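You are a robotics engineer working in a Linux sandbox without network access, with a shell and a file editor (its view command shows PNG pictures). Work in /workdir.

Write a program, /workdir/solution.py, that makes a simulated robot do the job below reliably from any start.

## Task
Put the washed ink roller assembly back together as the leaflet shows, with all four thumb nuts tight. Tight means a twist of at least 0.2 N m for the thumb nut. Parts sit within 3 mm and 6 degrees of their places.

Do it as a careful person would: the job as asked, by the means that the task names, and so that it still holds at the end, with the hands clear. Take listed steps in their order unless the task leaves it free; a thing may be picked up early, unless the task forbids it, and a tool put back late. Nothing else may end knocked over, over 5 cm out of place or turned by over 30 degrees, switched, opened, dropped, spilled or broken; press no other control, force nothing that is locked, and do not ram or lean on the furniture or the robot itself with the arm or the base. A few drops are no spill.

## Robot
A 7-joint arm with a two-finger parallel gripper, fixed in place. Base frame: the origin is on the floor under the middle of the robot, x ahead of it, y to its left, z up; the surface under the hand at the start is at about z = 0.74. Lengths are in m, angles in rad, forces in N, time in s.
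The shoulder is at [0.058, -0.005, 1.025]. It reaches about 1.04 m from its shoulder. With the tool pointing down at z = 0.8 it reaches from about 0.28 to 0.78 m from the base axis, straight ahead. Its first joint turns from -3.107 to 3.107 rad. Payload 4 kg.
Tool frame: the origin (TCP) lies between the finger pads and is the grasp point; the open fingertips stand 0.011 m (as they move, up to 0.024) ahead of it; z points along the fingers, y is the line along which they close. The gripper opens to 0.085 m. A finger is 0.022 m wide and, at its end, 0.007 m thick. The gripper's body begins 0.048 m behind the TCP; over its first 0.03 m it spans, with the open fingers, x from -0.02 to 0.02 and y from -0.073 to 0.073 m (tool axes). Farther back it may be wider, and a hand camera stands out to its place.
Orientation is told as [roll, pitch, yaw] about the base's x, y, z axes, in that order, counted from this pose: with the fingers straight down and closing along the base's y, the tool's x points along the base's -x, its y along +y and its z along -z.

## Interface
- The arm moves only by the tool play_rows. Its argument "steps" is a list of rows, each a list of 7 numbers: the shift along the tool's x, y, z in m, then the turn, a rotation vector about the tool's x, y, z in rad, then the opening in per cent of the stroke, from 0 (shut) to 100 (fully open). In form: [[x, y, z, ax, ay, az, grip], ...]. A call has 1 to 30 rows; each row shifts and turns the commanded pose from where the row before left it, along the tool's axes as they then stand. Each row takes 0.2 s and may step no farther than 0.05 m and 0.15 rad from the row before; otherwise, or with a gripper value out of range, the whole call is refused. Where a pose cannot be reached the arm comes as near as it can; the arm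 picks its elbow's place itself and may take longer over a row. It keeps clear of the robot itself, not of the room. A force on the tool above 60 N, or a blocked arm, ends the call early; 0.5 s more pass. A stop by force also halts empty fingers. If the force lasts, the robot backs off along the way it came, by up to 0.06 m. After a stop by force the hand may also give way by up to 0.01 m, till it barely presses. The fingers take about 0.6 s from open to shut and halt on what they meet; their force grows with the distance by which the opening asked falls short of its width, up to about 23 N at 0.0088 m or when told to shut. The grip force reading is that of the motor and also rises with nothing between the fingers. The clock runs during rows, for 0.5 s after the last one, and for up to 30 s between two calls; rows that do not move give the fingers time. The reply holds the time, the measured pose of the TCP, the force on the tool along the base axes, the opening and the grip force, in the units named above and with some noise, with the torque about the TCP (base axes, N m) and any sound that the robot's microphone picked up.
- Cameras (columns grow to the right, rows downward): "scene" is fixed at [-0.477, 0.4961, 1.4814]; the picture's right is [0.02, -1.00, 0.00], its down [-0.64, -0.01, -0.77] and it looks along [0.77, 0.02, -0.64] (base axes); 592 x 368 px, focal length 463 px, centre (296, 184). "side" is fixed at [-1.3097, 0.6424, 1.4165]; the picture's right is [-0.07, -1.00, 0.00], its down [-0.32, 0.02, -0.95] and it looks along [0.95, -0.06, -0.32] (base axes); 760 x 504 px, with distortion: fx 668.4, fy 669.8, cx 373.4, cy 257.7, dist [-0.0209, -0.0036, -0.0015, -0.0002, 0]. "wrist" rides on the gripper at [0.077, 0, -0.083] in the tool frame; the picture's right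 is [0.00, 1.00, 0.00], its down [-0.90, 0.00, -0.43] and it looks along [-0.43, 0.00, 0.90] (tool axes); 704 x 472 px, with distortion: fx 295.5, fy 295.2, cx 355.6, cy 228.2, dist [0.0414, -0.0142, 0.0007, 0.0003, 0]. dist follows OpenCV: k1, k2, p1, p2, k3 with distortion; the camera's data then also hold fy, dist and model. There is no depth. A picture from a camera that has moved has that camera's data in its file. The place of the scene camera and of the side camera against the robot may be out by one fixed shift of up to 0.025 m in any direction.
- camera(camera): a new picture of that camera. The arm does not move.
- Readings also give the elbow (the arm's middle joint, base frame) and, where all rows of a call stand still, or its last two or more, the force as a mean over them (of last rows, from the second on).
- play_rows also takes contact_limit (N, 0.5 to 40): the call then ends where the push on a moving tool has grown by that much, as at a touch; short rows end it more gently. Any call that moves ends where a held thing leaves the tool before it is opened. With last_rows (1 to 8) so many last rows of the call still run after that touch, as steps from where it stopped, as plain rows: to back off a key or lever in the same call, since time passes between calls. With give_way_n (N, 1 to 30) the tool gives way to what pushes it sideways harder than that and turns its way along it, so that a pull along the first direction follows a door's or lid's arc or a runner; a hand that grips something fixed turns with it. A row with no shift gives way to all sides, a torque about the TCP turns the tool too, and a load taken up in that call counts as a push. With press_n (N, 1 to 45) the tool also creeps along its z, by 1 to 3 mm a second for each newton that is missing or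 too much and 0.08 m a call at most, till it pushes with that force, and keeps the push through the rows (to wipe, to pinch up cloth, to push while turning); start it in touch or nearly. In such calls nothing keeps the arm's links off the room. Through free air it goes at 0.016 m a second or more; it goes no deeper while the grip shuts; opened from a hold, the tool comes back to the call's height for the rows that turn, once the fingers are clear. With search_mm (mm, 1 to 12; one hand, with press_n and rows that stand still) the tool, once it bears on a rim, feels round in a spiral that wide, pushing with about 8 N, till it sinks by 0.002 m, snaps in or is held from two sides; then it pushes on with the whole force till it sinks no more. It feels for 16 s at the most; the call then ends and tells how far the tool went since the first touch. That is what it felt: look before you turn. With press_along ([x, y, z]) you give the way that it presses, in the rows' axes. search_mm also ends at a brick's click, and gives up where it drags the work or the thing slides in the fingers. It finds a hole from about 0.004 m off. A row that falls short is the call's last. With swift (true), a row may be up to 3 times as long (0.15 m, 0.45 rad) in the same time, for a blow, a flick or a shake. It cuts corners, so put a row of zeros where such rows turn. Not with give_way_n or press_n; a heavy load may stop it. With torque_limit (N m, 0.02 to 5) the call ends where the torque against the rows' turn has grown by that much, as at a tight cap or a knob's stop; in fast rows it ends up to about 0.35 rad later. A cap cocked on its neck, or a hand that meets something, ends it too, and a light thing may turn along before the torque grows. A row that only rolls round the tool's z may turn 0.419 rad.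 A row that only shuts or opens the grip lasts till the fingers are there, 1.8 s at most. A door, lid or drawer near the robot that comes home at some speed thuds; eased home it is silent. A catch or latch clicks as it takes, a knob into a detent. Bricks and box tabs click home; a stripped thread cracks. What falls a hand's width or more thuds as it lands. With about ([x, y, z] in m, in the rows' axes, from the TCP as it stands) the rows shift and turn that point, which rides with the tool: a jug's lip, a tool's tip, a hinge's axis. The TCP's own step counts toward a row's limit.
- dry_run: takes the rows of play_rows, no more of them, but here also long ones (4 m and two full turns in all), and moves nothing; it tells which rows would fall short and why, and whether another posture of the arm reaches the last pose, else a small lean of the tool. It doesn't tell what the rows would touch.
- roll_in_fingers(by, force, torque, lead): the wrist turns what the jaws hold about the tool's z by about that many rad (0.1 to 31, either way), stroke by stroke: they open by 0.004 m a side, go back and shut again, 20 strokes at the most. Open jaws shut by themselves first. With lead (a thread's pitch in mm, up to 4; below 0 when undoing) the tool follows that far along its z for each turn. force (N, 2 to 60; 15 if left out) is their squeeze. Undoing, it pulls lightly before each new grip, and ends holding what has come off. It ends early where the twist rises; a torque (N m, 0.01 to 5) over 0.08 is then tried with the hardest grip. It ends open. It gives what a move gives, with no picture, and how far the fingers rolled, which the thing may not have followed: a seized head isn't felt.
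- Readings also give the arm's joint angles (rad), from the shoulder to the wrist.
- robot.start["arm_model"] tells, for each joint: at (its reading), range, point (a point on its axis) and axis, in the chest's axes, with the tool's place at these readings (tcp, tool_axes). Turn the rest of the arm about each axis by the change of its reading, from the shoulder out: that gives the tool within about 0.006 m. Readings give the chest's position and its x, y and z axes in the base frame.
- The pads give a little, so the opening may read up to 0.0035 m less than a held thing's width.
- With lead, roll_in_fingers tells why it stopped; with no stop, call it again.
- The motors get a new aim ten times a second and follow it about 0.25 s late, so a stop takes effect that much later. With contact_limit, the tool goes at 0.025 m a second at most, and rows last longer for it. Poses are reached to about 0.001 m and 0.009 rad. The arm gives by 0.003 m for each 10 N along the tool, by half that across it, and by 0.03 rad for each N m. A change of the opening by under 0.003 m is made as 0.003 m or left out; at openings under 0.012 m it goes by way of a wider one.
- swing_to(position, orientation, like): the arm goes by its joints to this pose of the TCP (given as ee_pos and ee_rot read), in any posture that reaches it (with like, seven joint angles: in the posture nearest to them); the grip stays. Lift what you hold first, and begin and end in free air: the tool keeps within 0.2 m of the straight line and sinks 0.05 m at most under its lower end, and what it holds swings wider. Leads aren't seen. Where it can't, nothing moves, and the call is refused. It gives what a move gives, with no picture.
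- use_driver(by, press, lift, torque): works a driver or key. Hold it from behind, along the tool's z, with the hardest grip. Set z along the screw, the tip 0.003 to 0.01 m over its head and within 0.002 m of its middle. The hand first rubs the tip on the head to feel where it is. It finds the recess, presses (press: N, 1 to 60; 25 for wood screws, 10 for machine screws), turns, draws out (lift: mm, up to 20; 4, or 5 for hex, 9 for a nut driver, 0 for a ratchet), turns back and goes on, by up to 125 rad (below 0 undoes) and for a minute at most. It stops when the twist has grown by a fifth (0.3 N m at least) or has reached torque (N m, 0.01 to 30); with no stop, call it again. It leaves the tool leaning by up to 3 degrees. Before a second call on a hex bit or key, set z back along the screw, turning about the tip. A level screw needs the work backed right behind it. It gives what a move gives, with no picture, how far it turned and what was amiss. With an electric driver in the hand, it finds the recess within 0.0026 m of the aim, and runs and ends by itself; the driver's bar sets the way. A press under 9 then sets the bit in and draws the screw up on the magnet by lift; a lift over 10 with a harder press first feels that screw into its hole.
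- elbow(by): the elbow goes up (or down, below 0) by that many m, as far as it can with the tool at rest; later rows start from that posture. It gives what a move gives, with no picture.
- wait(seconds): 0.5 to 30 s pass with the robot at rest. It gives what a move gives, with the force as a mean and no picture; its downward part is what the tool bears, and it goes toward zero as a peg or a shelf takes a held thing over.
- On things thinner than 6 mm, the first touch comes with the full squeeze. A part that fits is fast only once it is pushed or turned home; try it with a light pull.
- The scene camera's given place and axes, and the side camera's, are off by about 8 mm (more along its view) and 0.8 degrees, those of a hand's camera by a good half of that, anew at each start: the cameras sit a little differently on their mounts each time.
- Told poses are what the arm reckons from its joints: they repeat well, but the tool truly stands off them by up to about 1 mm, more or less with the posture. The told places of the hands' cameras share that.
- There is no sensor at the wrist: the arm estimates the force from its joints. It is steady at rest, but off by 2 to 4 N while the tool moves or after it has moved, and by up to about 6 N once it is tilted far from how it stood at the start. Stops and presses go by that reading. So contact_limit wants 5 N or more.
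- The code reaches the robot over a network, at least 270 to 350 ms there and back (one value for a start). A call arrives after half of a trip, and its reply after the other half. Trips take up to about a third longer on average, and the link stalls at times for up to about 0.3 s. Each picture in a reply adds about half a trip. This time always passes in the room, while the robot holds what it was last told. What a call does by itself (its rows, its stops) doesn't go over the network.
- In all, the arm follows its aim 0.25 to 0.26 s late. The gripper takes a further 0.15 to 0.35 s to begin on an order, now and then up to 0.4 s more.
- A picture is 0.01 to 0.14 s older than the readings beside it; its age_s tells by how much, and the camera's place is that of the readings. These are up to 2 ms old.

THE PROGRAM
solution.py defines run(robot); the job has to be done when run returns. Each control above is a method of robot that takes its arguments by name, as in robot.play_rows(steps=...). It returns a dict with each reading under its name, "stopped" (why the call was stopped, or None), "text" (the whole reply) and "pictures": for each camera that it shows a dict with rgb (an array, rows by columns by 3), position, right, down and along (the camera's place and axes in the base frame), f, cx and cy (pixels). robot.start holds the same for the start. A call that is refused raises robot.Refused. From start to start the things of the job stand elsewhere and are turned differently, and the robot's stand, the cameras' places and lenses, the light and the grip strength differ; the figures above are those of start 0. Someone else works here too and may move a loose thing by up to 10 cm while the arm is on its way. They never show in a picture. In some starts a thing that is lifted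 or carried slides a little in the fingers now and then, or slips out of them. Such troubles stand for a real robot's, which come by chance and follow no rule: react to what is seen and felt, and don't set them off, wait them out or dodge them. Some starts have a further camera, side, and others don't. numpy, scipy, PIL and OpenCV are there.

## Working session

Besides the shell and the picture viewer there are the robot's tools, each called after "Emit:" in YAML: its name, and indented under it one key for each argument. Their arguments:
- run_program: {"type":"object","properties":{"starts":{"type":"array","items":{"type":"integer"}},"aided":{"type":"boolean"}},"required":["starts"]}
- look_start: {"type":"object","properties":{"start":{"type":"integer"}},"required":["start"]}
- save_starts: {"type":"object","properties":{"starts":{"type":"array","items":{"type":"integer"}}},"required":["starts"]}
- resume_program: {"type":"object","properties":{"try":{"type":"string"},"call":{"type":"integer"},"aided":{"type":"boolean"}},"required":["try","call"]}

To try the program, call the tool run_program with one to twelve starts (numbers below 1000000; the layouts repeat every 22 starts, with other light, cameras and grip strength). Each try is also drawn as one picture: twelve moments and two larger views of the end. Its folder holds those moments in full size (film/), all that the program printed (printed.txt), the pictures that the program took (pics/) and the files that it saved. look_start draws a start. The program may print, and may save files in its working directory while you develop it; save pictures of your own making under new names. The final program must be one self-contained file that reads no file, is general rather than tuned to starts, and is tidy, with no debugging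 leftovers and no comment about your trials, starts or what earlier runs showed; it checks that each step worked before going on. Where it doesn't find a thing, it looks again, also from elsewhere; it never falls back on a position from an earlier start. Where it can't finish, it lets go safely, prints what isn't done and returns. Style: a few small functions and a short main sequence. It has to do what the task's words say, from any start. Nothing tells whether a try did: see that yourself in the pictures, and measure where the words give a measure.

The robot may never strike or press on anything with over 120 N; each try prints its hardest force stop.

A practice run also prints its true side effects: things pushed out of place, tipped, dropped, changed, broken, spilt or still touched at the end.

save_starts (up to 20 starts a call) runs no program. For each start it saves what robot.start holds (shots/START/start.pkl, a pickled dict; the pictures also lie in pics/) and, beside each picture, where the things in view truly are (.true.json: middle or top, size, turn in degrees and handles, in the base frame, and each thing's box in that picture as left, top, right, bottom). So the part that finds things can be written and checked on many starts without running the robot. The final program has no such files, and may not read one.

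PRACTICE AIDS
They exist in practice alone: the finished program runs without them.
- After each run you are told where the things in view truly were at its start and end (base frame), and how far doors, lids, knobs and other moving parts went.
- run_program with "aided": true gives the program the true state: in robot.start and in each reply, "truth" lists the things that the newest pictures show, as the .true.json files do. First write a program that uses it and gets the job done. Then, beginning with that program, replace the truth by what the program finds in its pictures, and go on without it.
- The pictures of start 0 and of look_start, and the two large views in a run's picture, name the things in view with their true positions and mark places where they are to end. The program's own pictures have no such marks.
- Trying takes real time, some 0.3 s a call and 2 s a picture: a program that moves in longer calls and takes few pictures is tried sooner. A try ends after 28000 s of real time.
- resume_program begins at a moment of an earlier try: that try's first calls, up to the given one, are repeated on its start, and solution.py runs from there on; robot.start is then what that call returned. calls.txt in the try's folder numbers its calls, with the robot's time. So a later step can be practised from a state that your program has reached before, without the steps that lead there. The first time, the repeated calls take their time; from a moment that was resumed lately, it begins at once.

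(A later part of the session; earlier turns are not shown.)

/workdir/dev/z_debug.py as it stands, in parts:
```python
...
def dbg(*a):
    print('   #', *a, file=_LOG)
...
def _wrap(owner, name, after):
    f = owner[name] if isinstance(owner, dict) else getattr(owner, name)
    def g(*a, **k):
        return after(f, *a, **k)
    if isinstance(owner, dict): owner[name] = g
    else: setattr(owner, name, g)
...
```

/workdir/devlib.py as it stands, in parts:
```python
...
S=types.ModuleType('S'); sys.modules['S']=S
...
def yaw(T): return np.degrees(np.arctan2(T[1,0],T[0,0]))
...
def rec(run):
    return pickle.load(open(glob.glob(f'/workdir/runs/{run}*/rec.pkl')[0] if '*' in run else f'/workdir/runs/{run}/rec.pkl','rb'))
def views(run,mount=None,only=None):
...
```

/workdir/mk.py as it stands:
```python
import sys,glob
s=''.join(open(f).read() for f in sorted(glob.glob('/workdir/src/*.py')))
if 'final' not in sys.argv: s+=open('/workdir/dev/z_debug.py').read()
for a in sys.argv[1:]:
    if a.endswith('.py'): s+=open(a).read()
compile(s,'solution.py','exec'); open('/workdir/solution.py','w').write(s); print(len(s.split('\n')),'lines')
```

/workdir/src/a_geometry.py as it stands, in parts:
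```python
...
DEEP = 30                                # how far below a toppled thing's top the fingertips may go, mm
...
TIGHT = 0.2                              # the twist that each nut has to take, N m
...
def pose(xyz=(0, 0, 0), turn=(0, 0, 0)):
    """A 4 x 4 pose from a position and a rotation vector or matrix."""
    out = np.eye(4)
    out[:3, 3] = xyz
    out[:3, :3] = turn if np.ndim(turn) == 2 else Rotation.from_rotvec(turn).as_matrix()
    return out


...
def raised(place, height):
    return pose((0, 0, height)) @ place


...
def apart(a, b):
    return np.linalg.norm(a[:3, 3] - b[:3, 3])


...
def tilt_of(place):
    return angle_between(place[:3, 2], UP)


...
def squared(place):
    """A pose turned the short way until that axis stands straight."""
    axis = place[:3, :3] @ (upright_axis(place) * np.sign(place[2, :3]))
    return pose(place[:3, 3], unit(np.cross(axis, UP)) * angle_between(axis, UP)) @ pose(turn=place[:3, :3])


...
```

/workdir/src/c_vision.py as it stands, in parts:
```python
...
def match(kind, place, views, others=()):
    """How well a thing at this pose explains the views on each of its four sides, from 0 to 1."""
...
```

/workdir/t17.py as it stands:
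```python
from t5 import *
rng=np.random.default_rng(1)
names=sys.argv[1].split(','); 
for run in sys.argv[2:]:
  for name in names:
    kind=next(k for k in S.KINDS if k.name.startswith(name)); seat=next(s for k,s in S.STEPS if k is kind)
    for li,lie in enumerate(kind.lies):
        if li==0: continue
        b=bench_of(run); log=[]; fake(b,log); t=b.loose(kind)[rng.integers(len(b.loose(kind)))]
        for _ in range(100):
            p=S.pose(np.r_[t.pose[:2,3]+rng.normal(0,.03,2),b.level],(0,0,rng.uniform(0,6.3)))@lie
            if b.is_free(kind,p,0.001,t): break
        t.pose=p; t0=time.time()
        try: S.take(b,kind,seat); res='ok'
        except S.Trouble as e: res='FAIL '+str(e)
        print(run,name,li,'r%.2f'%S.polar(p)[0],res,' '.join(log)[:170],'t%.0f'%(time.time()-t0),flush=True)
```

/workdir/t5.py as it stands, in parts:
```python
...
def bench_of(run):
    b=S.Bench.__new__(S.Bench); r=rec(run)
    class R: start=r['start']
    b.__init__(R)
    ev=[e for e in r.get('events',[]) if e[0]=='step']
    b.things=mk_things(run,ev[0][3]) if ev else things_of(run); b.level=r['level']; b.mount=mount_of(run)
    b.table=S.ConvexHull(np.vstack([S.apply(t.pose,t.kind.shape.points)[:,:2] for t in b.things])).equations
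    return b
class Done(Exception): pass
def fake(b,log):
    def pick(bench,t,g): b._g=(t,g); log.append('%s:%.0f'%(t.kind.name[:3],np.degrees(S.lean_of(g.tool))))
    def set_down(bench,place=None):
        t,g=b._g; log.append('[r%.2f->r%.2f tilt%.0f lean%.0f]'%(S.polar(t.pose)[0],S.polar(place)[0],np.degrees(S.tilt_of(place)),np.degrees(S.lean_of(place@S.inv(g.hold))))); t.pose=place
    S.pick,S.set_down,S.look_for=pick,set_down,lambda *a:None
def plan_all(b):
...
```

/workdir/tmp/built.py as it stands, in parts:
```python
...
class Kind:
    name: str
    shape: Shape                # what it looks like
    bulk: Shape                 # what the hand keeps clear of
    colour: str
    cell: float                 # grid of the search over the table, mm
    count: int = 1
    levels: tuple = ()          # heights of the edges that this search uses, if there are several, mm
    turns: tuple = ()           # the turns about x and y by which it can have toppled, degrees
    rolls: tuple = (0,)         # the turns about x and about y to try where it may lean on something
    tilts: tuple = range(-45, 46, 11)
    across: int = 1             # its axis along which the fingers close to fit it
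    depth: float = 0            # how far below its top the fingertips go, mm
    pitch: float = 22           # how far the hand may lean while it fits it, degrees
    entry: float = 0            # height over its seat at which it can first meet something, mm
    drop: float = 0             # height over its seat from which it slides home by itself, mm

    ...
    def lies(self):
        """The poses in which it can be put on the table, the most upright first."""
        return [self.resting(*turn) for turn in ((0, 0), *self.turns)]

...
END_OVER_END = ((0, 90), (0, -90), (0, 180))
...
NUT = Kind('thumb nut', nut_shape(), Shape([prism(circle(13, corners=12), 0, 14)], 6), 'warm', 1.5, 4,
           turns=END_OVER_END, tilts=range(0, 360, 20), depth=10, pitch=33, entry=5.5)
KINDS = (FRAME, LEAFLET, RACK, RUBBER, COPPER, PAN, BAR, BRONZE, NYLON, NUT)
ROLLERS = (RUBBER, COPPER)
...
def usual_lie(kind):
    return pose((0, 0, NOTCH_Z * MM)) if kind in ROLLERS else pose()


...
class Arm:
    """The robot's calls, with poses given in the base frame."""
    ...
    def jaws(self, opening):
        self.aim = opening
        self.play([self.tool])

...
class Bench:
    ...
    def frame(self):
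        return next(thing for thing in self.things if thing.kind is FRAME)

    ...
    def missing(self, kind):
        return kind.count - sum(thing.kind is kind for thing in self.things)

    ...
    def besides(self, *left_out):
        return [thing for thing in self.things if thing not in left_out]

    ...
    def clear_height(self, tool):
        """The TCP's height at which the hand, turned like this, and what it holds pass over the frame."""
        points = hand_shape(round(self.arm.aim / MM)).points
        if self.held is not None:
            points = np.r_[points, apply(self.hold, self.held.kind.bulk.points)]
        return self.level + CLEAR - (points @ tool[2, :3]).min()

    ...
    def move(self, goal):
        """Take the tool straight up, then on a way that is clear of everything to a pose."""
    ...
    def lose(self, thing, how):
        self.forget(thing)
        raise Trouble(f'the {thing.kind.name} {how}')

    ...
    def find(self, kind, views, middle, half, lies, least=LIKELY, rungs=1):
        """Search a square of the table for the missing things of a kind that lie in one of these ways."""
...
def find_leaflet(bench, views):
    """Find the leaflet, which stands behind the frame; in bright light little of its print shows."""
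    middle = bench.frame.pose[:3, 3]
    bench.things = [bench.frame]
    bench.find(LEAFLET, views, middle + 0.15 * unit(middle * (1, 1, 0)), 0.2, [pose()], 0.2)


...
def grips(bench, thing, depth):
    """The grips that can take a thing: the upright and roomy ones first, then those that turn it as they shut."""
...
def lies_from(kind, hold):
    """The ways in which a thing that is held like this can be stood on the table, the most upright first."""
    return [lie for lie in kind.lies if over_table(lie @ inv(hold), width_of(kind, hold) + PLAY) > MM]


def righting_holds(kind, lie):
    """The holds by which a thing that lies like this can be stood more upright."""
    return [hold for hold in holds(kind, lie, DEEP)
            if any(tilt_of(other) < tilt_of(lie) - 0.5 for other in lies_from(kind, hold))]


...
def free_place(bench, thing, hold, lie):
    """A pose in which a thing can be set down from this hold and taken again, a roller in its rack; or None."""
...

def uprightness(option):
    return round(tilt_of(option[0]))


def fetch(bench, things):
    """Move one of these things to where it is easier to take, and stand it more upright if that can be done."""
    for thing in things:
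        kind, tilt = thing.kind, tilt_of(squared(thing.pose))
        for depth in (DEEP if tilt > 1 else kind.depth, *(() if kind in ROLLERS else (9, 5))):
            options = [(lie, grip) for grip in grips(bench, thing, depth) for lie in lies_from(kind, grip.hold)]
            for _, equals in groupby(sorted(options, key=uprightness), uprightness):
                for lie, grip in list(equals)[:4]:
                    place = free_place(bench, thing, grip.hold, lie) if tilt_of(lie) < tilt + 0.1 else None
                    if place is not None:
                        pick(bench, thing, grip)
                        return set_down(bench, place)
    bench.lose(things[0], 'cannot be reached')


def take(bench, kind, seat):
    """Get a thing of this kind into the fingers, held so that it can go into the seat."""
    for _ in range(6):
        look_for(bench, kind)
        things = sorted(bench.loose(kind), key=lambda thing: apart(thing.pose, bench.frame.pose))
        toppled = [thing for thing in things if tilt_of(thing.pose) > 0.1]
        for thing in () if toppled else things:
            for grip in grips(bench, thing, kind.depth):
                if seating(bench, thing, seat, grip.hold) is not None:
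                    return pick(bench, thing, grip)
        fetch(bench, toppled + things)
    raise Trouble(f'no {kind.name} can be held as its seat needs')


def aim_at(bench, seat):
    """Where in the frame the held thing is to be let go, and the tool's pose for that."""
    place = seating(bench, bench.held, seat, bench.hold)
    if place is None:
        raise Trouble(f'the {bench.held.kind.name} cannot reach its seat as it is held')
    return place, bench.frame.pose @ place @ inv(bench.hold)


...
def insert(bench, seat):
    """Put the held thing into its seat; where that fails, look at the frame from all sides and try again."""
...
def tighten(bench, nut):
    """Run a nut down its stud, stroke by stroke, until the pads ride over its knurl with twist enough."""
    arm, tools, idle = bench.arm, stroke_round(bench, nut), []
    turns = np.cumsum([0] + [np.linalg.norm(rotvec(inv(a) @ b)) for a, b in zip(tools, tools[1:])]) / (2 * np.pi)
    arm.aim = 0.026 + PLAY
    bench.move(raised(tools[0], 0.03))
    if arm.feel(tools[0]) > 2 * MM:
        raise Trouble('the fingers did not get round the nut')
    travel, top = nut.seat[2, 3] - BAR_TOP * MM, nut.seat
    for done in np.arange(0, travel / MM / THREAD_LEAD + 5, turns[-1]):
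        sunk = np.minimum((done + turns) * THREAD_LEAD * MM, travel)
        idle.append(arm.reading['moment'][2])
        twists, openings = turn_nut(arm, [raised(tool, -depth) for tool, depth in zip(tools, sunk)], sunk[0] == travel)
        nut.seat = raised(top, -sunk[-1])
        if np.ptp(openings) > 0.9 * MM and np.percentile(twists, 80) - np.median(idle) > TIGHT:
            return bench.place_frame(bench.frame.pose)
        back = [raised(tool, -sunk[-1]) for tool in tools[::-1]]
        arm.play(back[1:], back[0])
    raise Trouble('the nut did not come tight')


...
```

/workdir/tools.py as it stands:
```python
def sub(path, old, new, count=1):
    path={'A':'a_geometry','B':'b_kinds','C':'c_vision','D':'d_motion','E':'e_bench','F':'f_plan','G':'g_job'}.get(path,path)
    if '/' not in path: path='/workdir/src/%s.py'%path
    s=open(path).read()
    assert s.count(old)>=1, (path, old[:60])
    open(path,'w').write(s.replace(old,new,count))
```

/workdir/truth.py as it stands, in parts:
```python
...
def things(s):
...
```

```bash
cd /workdir; cat > tmp/e1.py <<'EOF'
import sys; sys.path.insert(0,'/workdir')
from tools import sub
def between(f,a,b,new):
    p='/workdir/src/%s.py'%f; s=open(p).read(); i=s.index(a); j=s.index(b,i) if b else len(s)
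    open(p,'w').write(s[:i]+new+s[j:])
sub('B',"           turns=END_OVER_END, tilts=range(0, 360, 20)","           turns=((0, 30), (0, -30), *END_OVER_END), tilts=range(0, 360, 20)")
sub('B','''"""The poses in which it can be put on the table, the most upright first."""''','''"""The poses in which it can be put on the table, the most upright first; from a slant it falls upright."""''')
sub('B',"# the turns about x and y by which it can have toppled, degrees","# the turns about x and y of its other lies, degrees")
between('g_job','def uprightness(','def take(','''def fetch(bench, things):
    """Move one of these things to where it is easier to take, and stand it more upright if that can be done."""
    for thing in things:
        for grip, lie in regrips(bench, thing):
            place = free_place(bench, thing, grip.hold, lie)
            if place is not None:
                pick(bench, thing, grip)
                return set_down(bench, place)
    bench.lose(things[0], 'cannot be reached')


''')
sub('F','def righting_holds(','''def regrips(bench, thing):
    """Grips for a thing and lies to put it down in: the most upright lies first, and shallow grips last."""
    kind, tilt = thing.kind, tilt_of(squared(thing.pose))
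    for depth in (DEEP if tilt > 1 else kind.depth, *(() if kind in ROLLERS else (9, 5))):
        options = {}
        for grip in grips(bench, thing, depth):
            options.setdefault(grip.hold.tobytes(), (grip, lies_from(kind, grip.hold)))
        for lie in kind.lies:
            if tilt_of(lie) < max(tilt + 0.1, 1):
                yield from [(grip, lie) for grip, lies in options.values() if any(lie is other for other in lies)][:4]


def righting_holds(''')
sub('G',"np.percentile(twists, 80) - np.median(idle) > TIGHT","np.sort(twists)[-4:].mean() - np.median(idle) > 1.25 * TIGHT")
sub('/workdir/t5.py',"t.pose=place\n","t.pose=place if S.tilt_of(place)>1 or t.kind in S.ROLLERS else S.pose((*place[:2,3],b.level),(0,0,np.radians(yaw(place))))\n")
EOF
python tmp/e1.py; (timeout 550 python t17.py ke,th 018_start0 018_start3 011_start64 011_start57 > tmp/s1.txt &); timeout 550 python t17.py th,ke 017_start75 011_start33 017_start76 018_start1;  cat tmp/s1.txt
```

```text
017_start75 th 1 r0.44 ok thu:15 [r0.44->r0.60 tilt0 lean32] thu:0 t1
017_start75 th 2 r0.69 ok thu:2 [r0.69->r0.66 tilt0 lean32] thu:0 t0
017_start75 th 3 r0.41 ok thu:0 [r0.41->r0.60 tilt90 lean0] thu:45 [r0.60->r0.60 tilt30 lean15] thu:0 t1
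017_start75 th 4 r0.59 ok thu:0 [r0.59->r0.60 tilt90 lean0] thu:45 [r0.60->r0.60 tilt30 lean15] thu:0 t1
017_start75 th 5 r0.45 ok thu:0 [r0.45->r0.60 tilt180 lean0] thu:56 [r0.60->r0.60 tilt90 lean34] thu:56 [r0.60->r0.60 tilt0 lean34] thu:0 t1
017_start75 ke 1 r0.57 ok kee:41 [r0.57->r0.66 tilt50 lean41] kee:0 t1
017_start75 ke 2 r0.68 FAIL no keeper bar can be held as its seat needs kee:10 [r0.72->r0.63 tilt0 lean10] kee:0 [r0.63->r0.63 tilt0 lean0] kee:0 [r0.63->r0.63 tilt0 lean0] kee:0 [r0.63->r0.63 tilt0 lean0] kee:0 [r0.63->r0.63 tilt0 lean0] kee t7
017_start75 ke 3 r0.69 ok kee:0 [r0.69->r0.63 tilt50 lean40] kee:0 t8
011_start33 th 1 r0.70 ok thu:2 [r0.70->r0.51 tilt0 lean32] thu:10 t0
011_start33 th 2 r0.70 ok thu:2 [r0.70->r0.51 tilt0 lean32] thu:10 t0
011_start33 th 3 r0.62 ok thu:0 [r0.62->r0.63 tilt90 lean0] thu:56 [r0.63->r0.63 tilt0 lean34] thu:10 t1
011_start33 th 4 r0.66 ok thu:0 [r0.66->r0.51 tilt90 lean0] thu:45 [r0.51->r0.51 tilt30 lean15] thu:10 t1
011_start33 th 5 r0.67 ok thu:56 [r0.67->r0.51 tilt90 lean34] thu:56 [r0.51->r0.51 tilt0 lean34] thu:10 t1
011_start33 ke 1 r0.55 ok kee:41 [r0.55->r0.57 tilt50 lean41] kee:0 t3
011_start33 ke 2 r0.82 FAIL no keeper bar can be held as its seat needs kee:0 [r0.56->r0.51 tilt0 lean0] kee:0 [r0.51->r0.51 tilt0 lean0] kee:0 [r0.51->r0.51 tilt0 lean0] kee:0 [r0.51->r0.51 tilt0 lean0] kee:0 [r0.51->r0.51 tilt0 lean0] kee:0 t5
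011_start33 ke 3 r0.55 ok kee:0 [r0.55->r0.51 tilt50 lean40] kee:20 t9
017_start76 th 1 r0.41 ok thu:2 [r0.41->r0.42 tilt0 lean32] thu:0 t0
017_start76 th 2 r0.58 ok thu:2 [r0.58->r0.60 tilt0 lean32] thu:0 t0
017_start76 th 3 r0.58 ok thu:56 [r0.58->r0.60 tilt0 lean34] thu:0 t0
017_start76 th 4 r0.45 FAIL no thumb nut can be held as its seat needs thu:0 [r0.35->r0.66 tilt0 lean0] thu:0 [r0.66->r0.66 tilt0 lean0] thu:0 [r0.66->r0.66 tilt0 lean0] thu:0 [r0.66->r0.66 tilt0 lean0] thu:0 [r0.66->r0.66 tilt0 lean0] thu:0 t4
017_start76 th 5 r0.31 ok thu:10 [r0.31->r0.66 tilt180 lean10] thu:56 [r0.66->r0.66 tilt90 lean34] thu:56 [r0.66->r0.66 tilt0 lean34] thu:0 t1
017_start76 ke 1 r0.83 ok kee:40 [r0.83->r0.66 tilt50 lean40] kee:0 t3
017_start76 ke 2 r0.84 ok kee:57 [r0.84->r0.66 tilt50 lean57] kee:0 t0
017_start76 ke 3 r0.81 ok kee:32 [r0.81->r0.66 tilt50 lean49] kee:0 t3
018_start1 th 1 r0.48 ok thu:2 [r0.48->r0.48 tilt0 lean32] thu:0 t1
018_start1 th 2 r0.60 ok thu:2 [r0.60->r0.48 tilt0 lean32] thu:0 t0
018_start1 th 3 r0.58 ok thu:0 [r0.58->r0.51 tilt90 lean0] thu:56 [r0.51->r0.51 tilt0 lean34] thu:0 t0
018_start1 th 4 r0.67 ok thu:56 [r0.67->r0.63 tilt0 lean34] thu:0 t0
018_start1 th 5 r0.65 ok thu:56 [r0.65->r0.63 tilt90 lean34] thu:56 [r0.63->r0.63 tilt0 lean34] thu:0 t1
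018_start1 ke 1 r0.71 FAIL no keeper bar can be held as its seat needs kee:0 [r0.57->r0.48 tilt0 lean0] kee:0 [r0.48->r0.48 tilt0 lean0] kee:0 [r0.48->r0.48 tilt0 lean0] kee:0 [r0.48->r0.48 tilt0 lean0] kee:0 [r0.48->r0.48 tilt0 lean0] kee:0 t4
018_start1 ke 2 r0.56 FAIL no keeper bar can be held as its seat needs kee:0 [r0.71->r0.66 tilt0 lean0] kee:0 [r0.66->r0.66 tilt0 lean0] kee:0 [r0.66->r0.66 tilt0 lean0] kee:0 [r0.66->r0.66 tilt0 lean0] kee:0 [r0.66->r0.66 tilt0 lean0] kee:0 t3
018_start1 ke 3 r0.74 ok kee:10 [r0.74->r0.66 tilt50 lean41] kee:0 t5
018_start0 ke 1 r0.63 FAIL no keeper bar can be held as its seat needs kee:32 [r0.84->r0.54 tilt0 lean32] kee:0 [r0.54->r0.48 tilt0 lean0] kee:0 [r0.48->r0.48 tilt0 lean0] kee:0 [r0.48->r0.48 tilt0 lean0] kee:0 [r0.48->r0.48 tilt0 lean0] kee t6
018_start0 ke 2 r0.86 ok kee:41 [r0.86->r0.48 tilt50 lean41] kee:0 t1
018_start0 ke 3 r0.63 ok kee:0 [r0.63->r0.57 tilt50 lean40] kee:0 t9
018_start0 th 1 r0.70 ok thu:2 [r0.70->r0.66 tilt0 lean32] thu:0 t0
018_start0 th 2 r0.68 ok thu:2 [r0.68->r0.66 tilt0 lean32] thu:0 t0
018_start0 th 3 r0.67 ok thu:45 [r0.67->r0.66 tilt30 lean15] thu:0 t0
018_start0 th 4 r0.71 ok thu:0 [r0.71->r0.66 tilt90 lean0] thu:45 [r0.66->r0.66 tilt30 lean15] thu:0 t1
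018_start0 th 5 r0.64 ok thu:0 [r0.64->r0.63 tilt180 lean0] thu:56 [r0.63->r0.60 tilt90 lean34] thu:45 [r0.60->r0.57 tilt30 lean15] thu:0 t2
018_start3 ke 1 r0.75 FAIL no keeper bar can be held as its seat needs kee:0 [r0.38->r0.42 tilt0 lean0] kee:0 [r0.42->r0.42 tilt0 lean0] kee:0 [r0.42->r0.42 tilt0 lean0] kee:0 [r0.42->r0.42 tilt0 lean0] kee:0 [r0.42->r0.42 tilt0 lean0] kee:0 t5
018_start3 ke 2 r0.43 FAIL no keeper bar can be held as its seat needs kee:0 [r0.69->r0.66 tilt0 lean0] kee:0 [r0.66->r0.66 tilt0 lean0] kee:0 [r0.66->r0.66 tilt0 lean0] kee:0 [r0.66->r0.66 tilt0 lean0] kee:0 [r0.66->r0.66 tilt0 lean0] kee:0 t5
018_start3 ke 3 r0.33 ok kee:0 [r0.33->r0.42 tilt50 lean40] kee:0 t7
018_start3 th 1 r0.38 ok thu:15 [r0.38->r0.42 tilt0 lean32] thu:0 t0
018_start3 th 2 r0.47 ok thu:2 [r0.47->r0.48 tilt0 lean32] thu:0 t0
018_start3 th 3 r0.83 ok thu:32 [r0.83->r0.57 tilt90 lean32] thu:45 [r0.57->r0.57 tilt30 lean15] thu:0 t1
018_start3 th 4 r0.38 ok thu:45 [r0.38->r0.42 tilt30 lean15] thu:0 t1
018_start3 th 5 r0.56 ok thu:56 [r0.56->r0.57 tilt90 lean34] thu:45 [r0.57->r0.57 tilt30 lean15] thu:0 t1
011_start64 ke 1 r0.78 ok kee:0 [r0.68->r0.66 tilt0 lean0] kee:41 [r0.78->r0.63 tilt50 lean41] kee:0 t21
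011_start64 ke 2 r0.82 ok kee:0 [r0.68->r0.66 tilt0 lean0] kee:41 [r0.82->r0.63 tilt50 lean41] kee:0 t3
```

```bash
cd /workdir; cat > tmp/e1.py <<'EOF'
import sys; sys.path.insert(0,'/workdir')
from tools import sub
sub('F',"    axes = [place[:3, 1]] if kind is NUT else place[:3, :3].T\n    axes = [axis for axis in axes if","    axes = [axis for axis in place[:3, int(kind is NUT):3].T if")
EOF
python tmp/e1.py
cat > dev/x_drop3.py <<'EOF'

_DROP = {}
def _fit3(f, bench, kind, seat):
    if 'rng' not in _DROP:
        rng = _DROP['rng'] = np.random.default_rng(int(bench.mount.told[0, 2] * 1e7) % 1000003 + int(bench.frame.pose[0, 3] * 1e5))
        _DROP['n'] = -1
        _DROP['steps'] = {int(rng.choice([0, 0, 1, 3, 5, 6])), int(rng.integers(4, 12)), int(rng.integers(12, 16))}
        dbg('forced drops at', _DROP['steps'])
    _DROP['n'] += 1; _DROP['armed'] = _DROP['n'] in _DROP['steps']
    return f(bench, kind, seat)
_wrap(globals(), 'fit_part', _fit3)
def _line3(f, bench, seat):
    if _DROP['armed']:
        _DROP['armed'] = False
        _, tool = aim_at(bench, seat); arm = bench.arm
        play = Arm.play
        def cut(s, poses, *a, **k):
            Arm.play = play
            xy = np.array([p[:2, 3] for p in poses]); d = np.linalg.norm(xy - xy[-1], axis=1)
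            n = int(np.argmax(d <= d.max() * _DROP['rng'].uniform(0.0, 0.6))) + 1
            play(s, poses[:n]); s.jaws(s.opening + 0.012); s.jaws(0); dbg('FORCED DROP', bench.held.kind.name)
        Arm.play = cut
        try: bench.move(raised(tool, bench.clear_height(tool) - tool[2, 3]))
        except Trouble:
            raise
        finally: Arm.play = play
    return f(bench, seat)
_wrap(globals(), 'line_up', _line3)
EOF
cat > t13.py <<'EOF'
from t5 import *
for run in sys.argv[1:]:
    b=bench_of(run); first=[e for e in rec(run)['events'] if e[0]=='step'][0][1]; old=list(b.things); t0=time.time()
    V=views(run,only=set(range(first+1))); V=list(V.values())
    S.find_leaflet(b,V); print(run,end=' ')
    for k in S.KINDS:
        b.find(k,V,b.frame.pose[:3,3],.68,[S.usual_lie(k)])
        new=[t for t in b.things if t.kind is k]
        print(k.name[:3],' '.join('%.2f%s'%(S.match(t.kind,t.pose,V,b.besides(t)),'' if any(o.kind is k and S.apart(o.pose,t.pose)<.004 for o in old) else '*') for t in new),'MISSING' if b.missing(k) else '',end='; ')
    print('t%.0f'%(time.time()-t0),flush=True)
EOF
(python t13.py 017_start{67,69,71,73,75,76} 016_start8 > tmp/s1.txt &) ; python t13.py 018_start{0,1,2,7} 011_start{26,33,57,64}; cat tmp/s1.txt
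```

```text
018_start0 rol 0.56 ; lea 0.52 ; rac 0.55 ; rub 0.63 0.63 ; cop 0.57 ; dri 0.52 ; kee 0.70 0.57 ; bro 0.50 0.50 0.49 0.46 ; nyl 0.53 0.52 ; thu 0.75 0.70 0.68 0.58 ; t33
018_start1 rol 0.50 ; lea 0.49 ; rac 0.53 ; rub 0.54 0.46 ; cop 0.44 ; dri 0.48 ; kee 0.66 0.63 ; bro 0.54 0.52 0.48 0.47 ; nyl 0.49 0.43 ; thu 0.73 0.70 0.68 0.55 ; t31
018_start2 rol 0.62 ; lea 0.56* ; rac 0.60 ; rub 0.64 0.60 ; cop 0.58 ; dri 0.59 ; kee 0.78 0.74 ; bro 0.63 0.60 0.59 0.52 ; nyl 0.53 0.50 ; thu 0.75 0.71* 0.71 0.66 ; t34
018_start7 rol 0.65 ; lea 0.55* ; rac 0.60 ; rub 0.66 0.62 ; cop 0.64 ; dri 0.61 ; kee 0.81* 0.81 ; bro 0.58 0.58 0.56 0.52 ; nyl 0.61 0.52 ; thu 0.78 0.76 0.74 0.69 ; t35
011_start26 rol 0.55 ; lea 0.53 ; rac 0.54 ; rub 0.63 0.62 ; cop 0.54 ; dri 0.57 ; kee 0.75 0.74 ; bro 0.61 0.56 0.51 0.45 ; nyl 0.53 0.51 ; thu 0.75 0.75 0.73 0.72 ; t34
011_start33 rol 0.63 ; lea 0.52 ; rac 0.61 ; rub 0.70 0.67 ; cop 0.66 ; dri 0.57 ; kee 0.74 0.68 ; bro 0.61 0.58 0.56 0.53 ; nyl 0.52 0.48 ; thu 0.77 0.74 0.72 0.69 ; t29
011_start57 rol 0.54 ; lea 0.50 ; rac 0.54 ; rub 0.62 0.60 ; cop 0.54 ; dri 0.50 ; kee 0.70 0.69 ; bro 0.54 0.53 0.51 0.49 ; nyl 0.45 0.41 ; thu 0.66 0.65 0.65 0.63 ; t31
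011_start64 rol 0.59 ; lea 0.54 ; rac 0.59 ; rub 0.60 0.59 ; cop 0.53 ; dri 0.52 ; kee 0.73 0.73 ; bro 0.56 0.55 0.54 0.49 ; nyl 0.56 0.52 ; thu 0.74 0.72 0.71 0.69 ; t33
017_start67 rol 0.65 ; lea 0.58 ; rac 0.62 ; rub 0.68 0.61 ; cop 0.60 ; dri 0.62 ; kee 0.79 0.77 ; bro 0.67 0.60 0.58 0.57 ; nyl 0.57 0.56 ; thu 0.80 0.74 0.69 0.66 ; t33
017_start69 rol 0.67 ; lea 0.57 ; rac 0.61 ; rub 0.70 0.70 ; cop 0.65 ; dri 0.60 ; kee 0.77 0.76 ; bro 0.62 0.59 0.50 0.49 ; nyl 0.60 0.54 ; thu 0.80 0.77 0.76 0.73 ; t32
017_start71 rol 0.57 ; lea 0.52 ; rac 0.57 ; rub 0.57 0.57 ; cop 0.57 ; dri 0.55 ; kee 0.65 0.63 ; bro 0.61 0.52 0.51 0.47 ; nyl 0.49 0.39 ; thu 0.74 0.72 0.70 0.66 ; t37
017_start73 rol 0.54 ; lea 0.49 ; rac 0.51 ; rub 0.54 0.52 ; cop 0.51 ; dri 0.50 ; kee 0.68 0.67 ; bro 0.54 0.49 0.49 0.44 ; nyl 0.50 0.39 ; thu 0.71 0.66 0.66 0.61 ; t54
017_start75 rol 0.56 ; lea 0.52 ; rac 0.53 ; rub 0.58 0.56 ; cop 0.51 ; dri 0.56 ; kee 0.70 0.70 ; bro 0.53 0.52 0.50 0.49 ; nyl 0.53 0.49 ; thu 0.73 0.73 0.72 0.72 ; t35
017_start76 rol 0.56 ; lea 0.42* ; rac 0.57 ; rub 0.59 0.57 ; cop 0.55 ; dri 0.56 ; kee 0.70 0.59 ; bro 0.52 0.52 0.50 0.45 ; nyl 0.47 0.40 ; thu 0.72* 0.66 0.64 0.61 ; t36
```

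```bash
cd /workdir; rm -rf src_v4; cp -r src src_v4; python mk.py dev/x_drop3.py
```

```text
1633 lines
```

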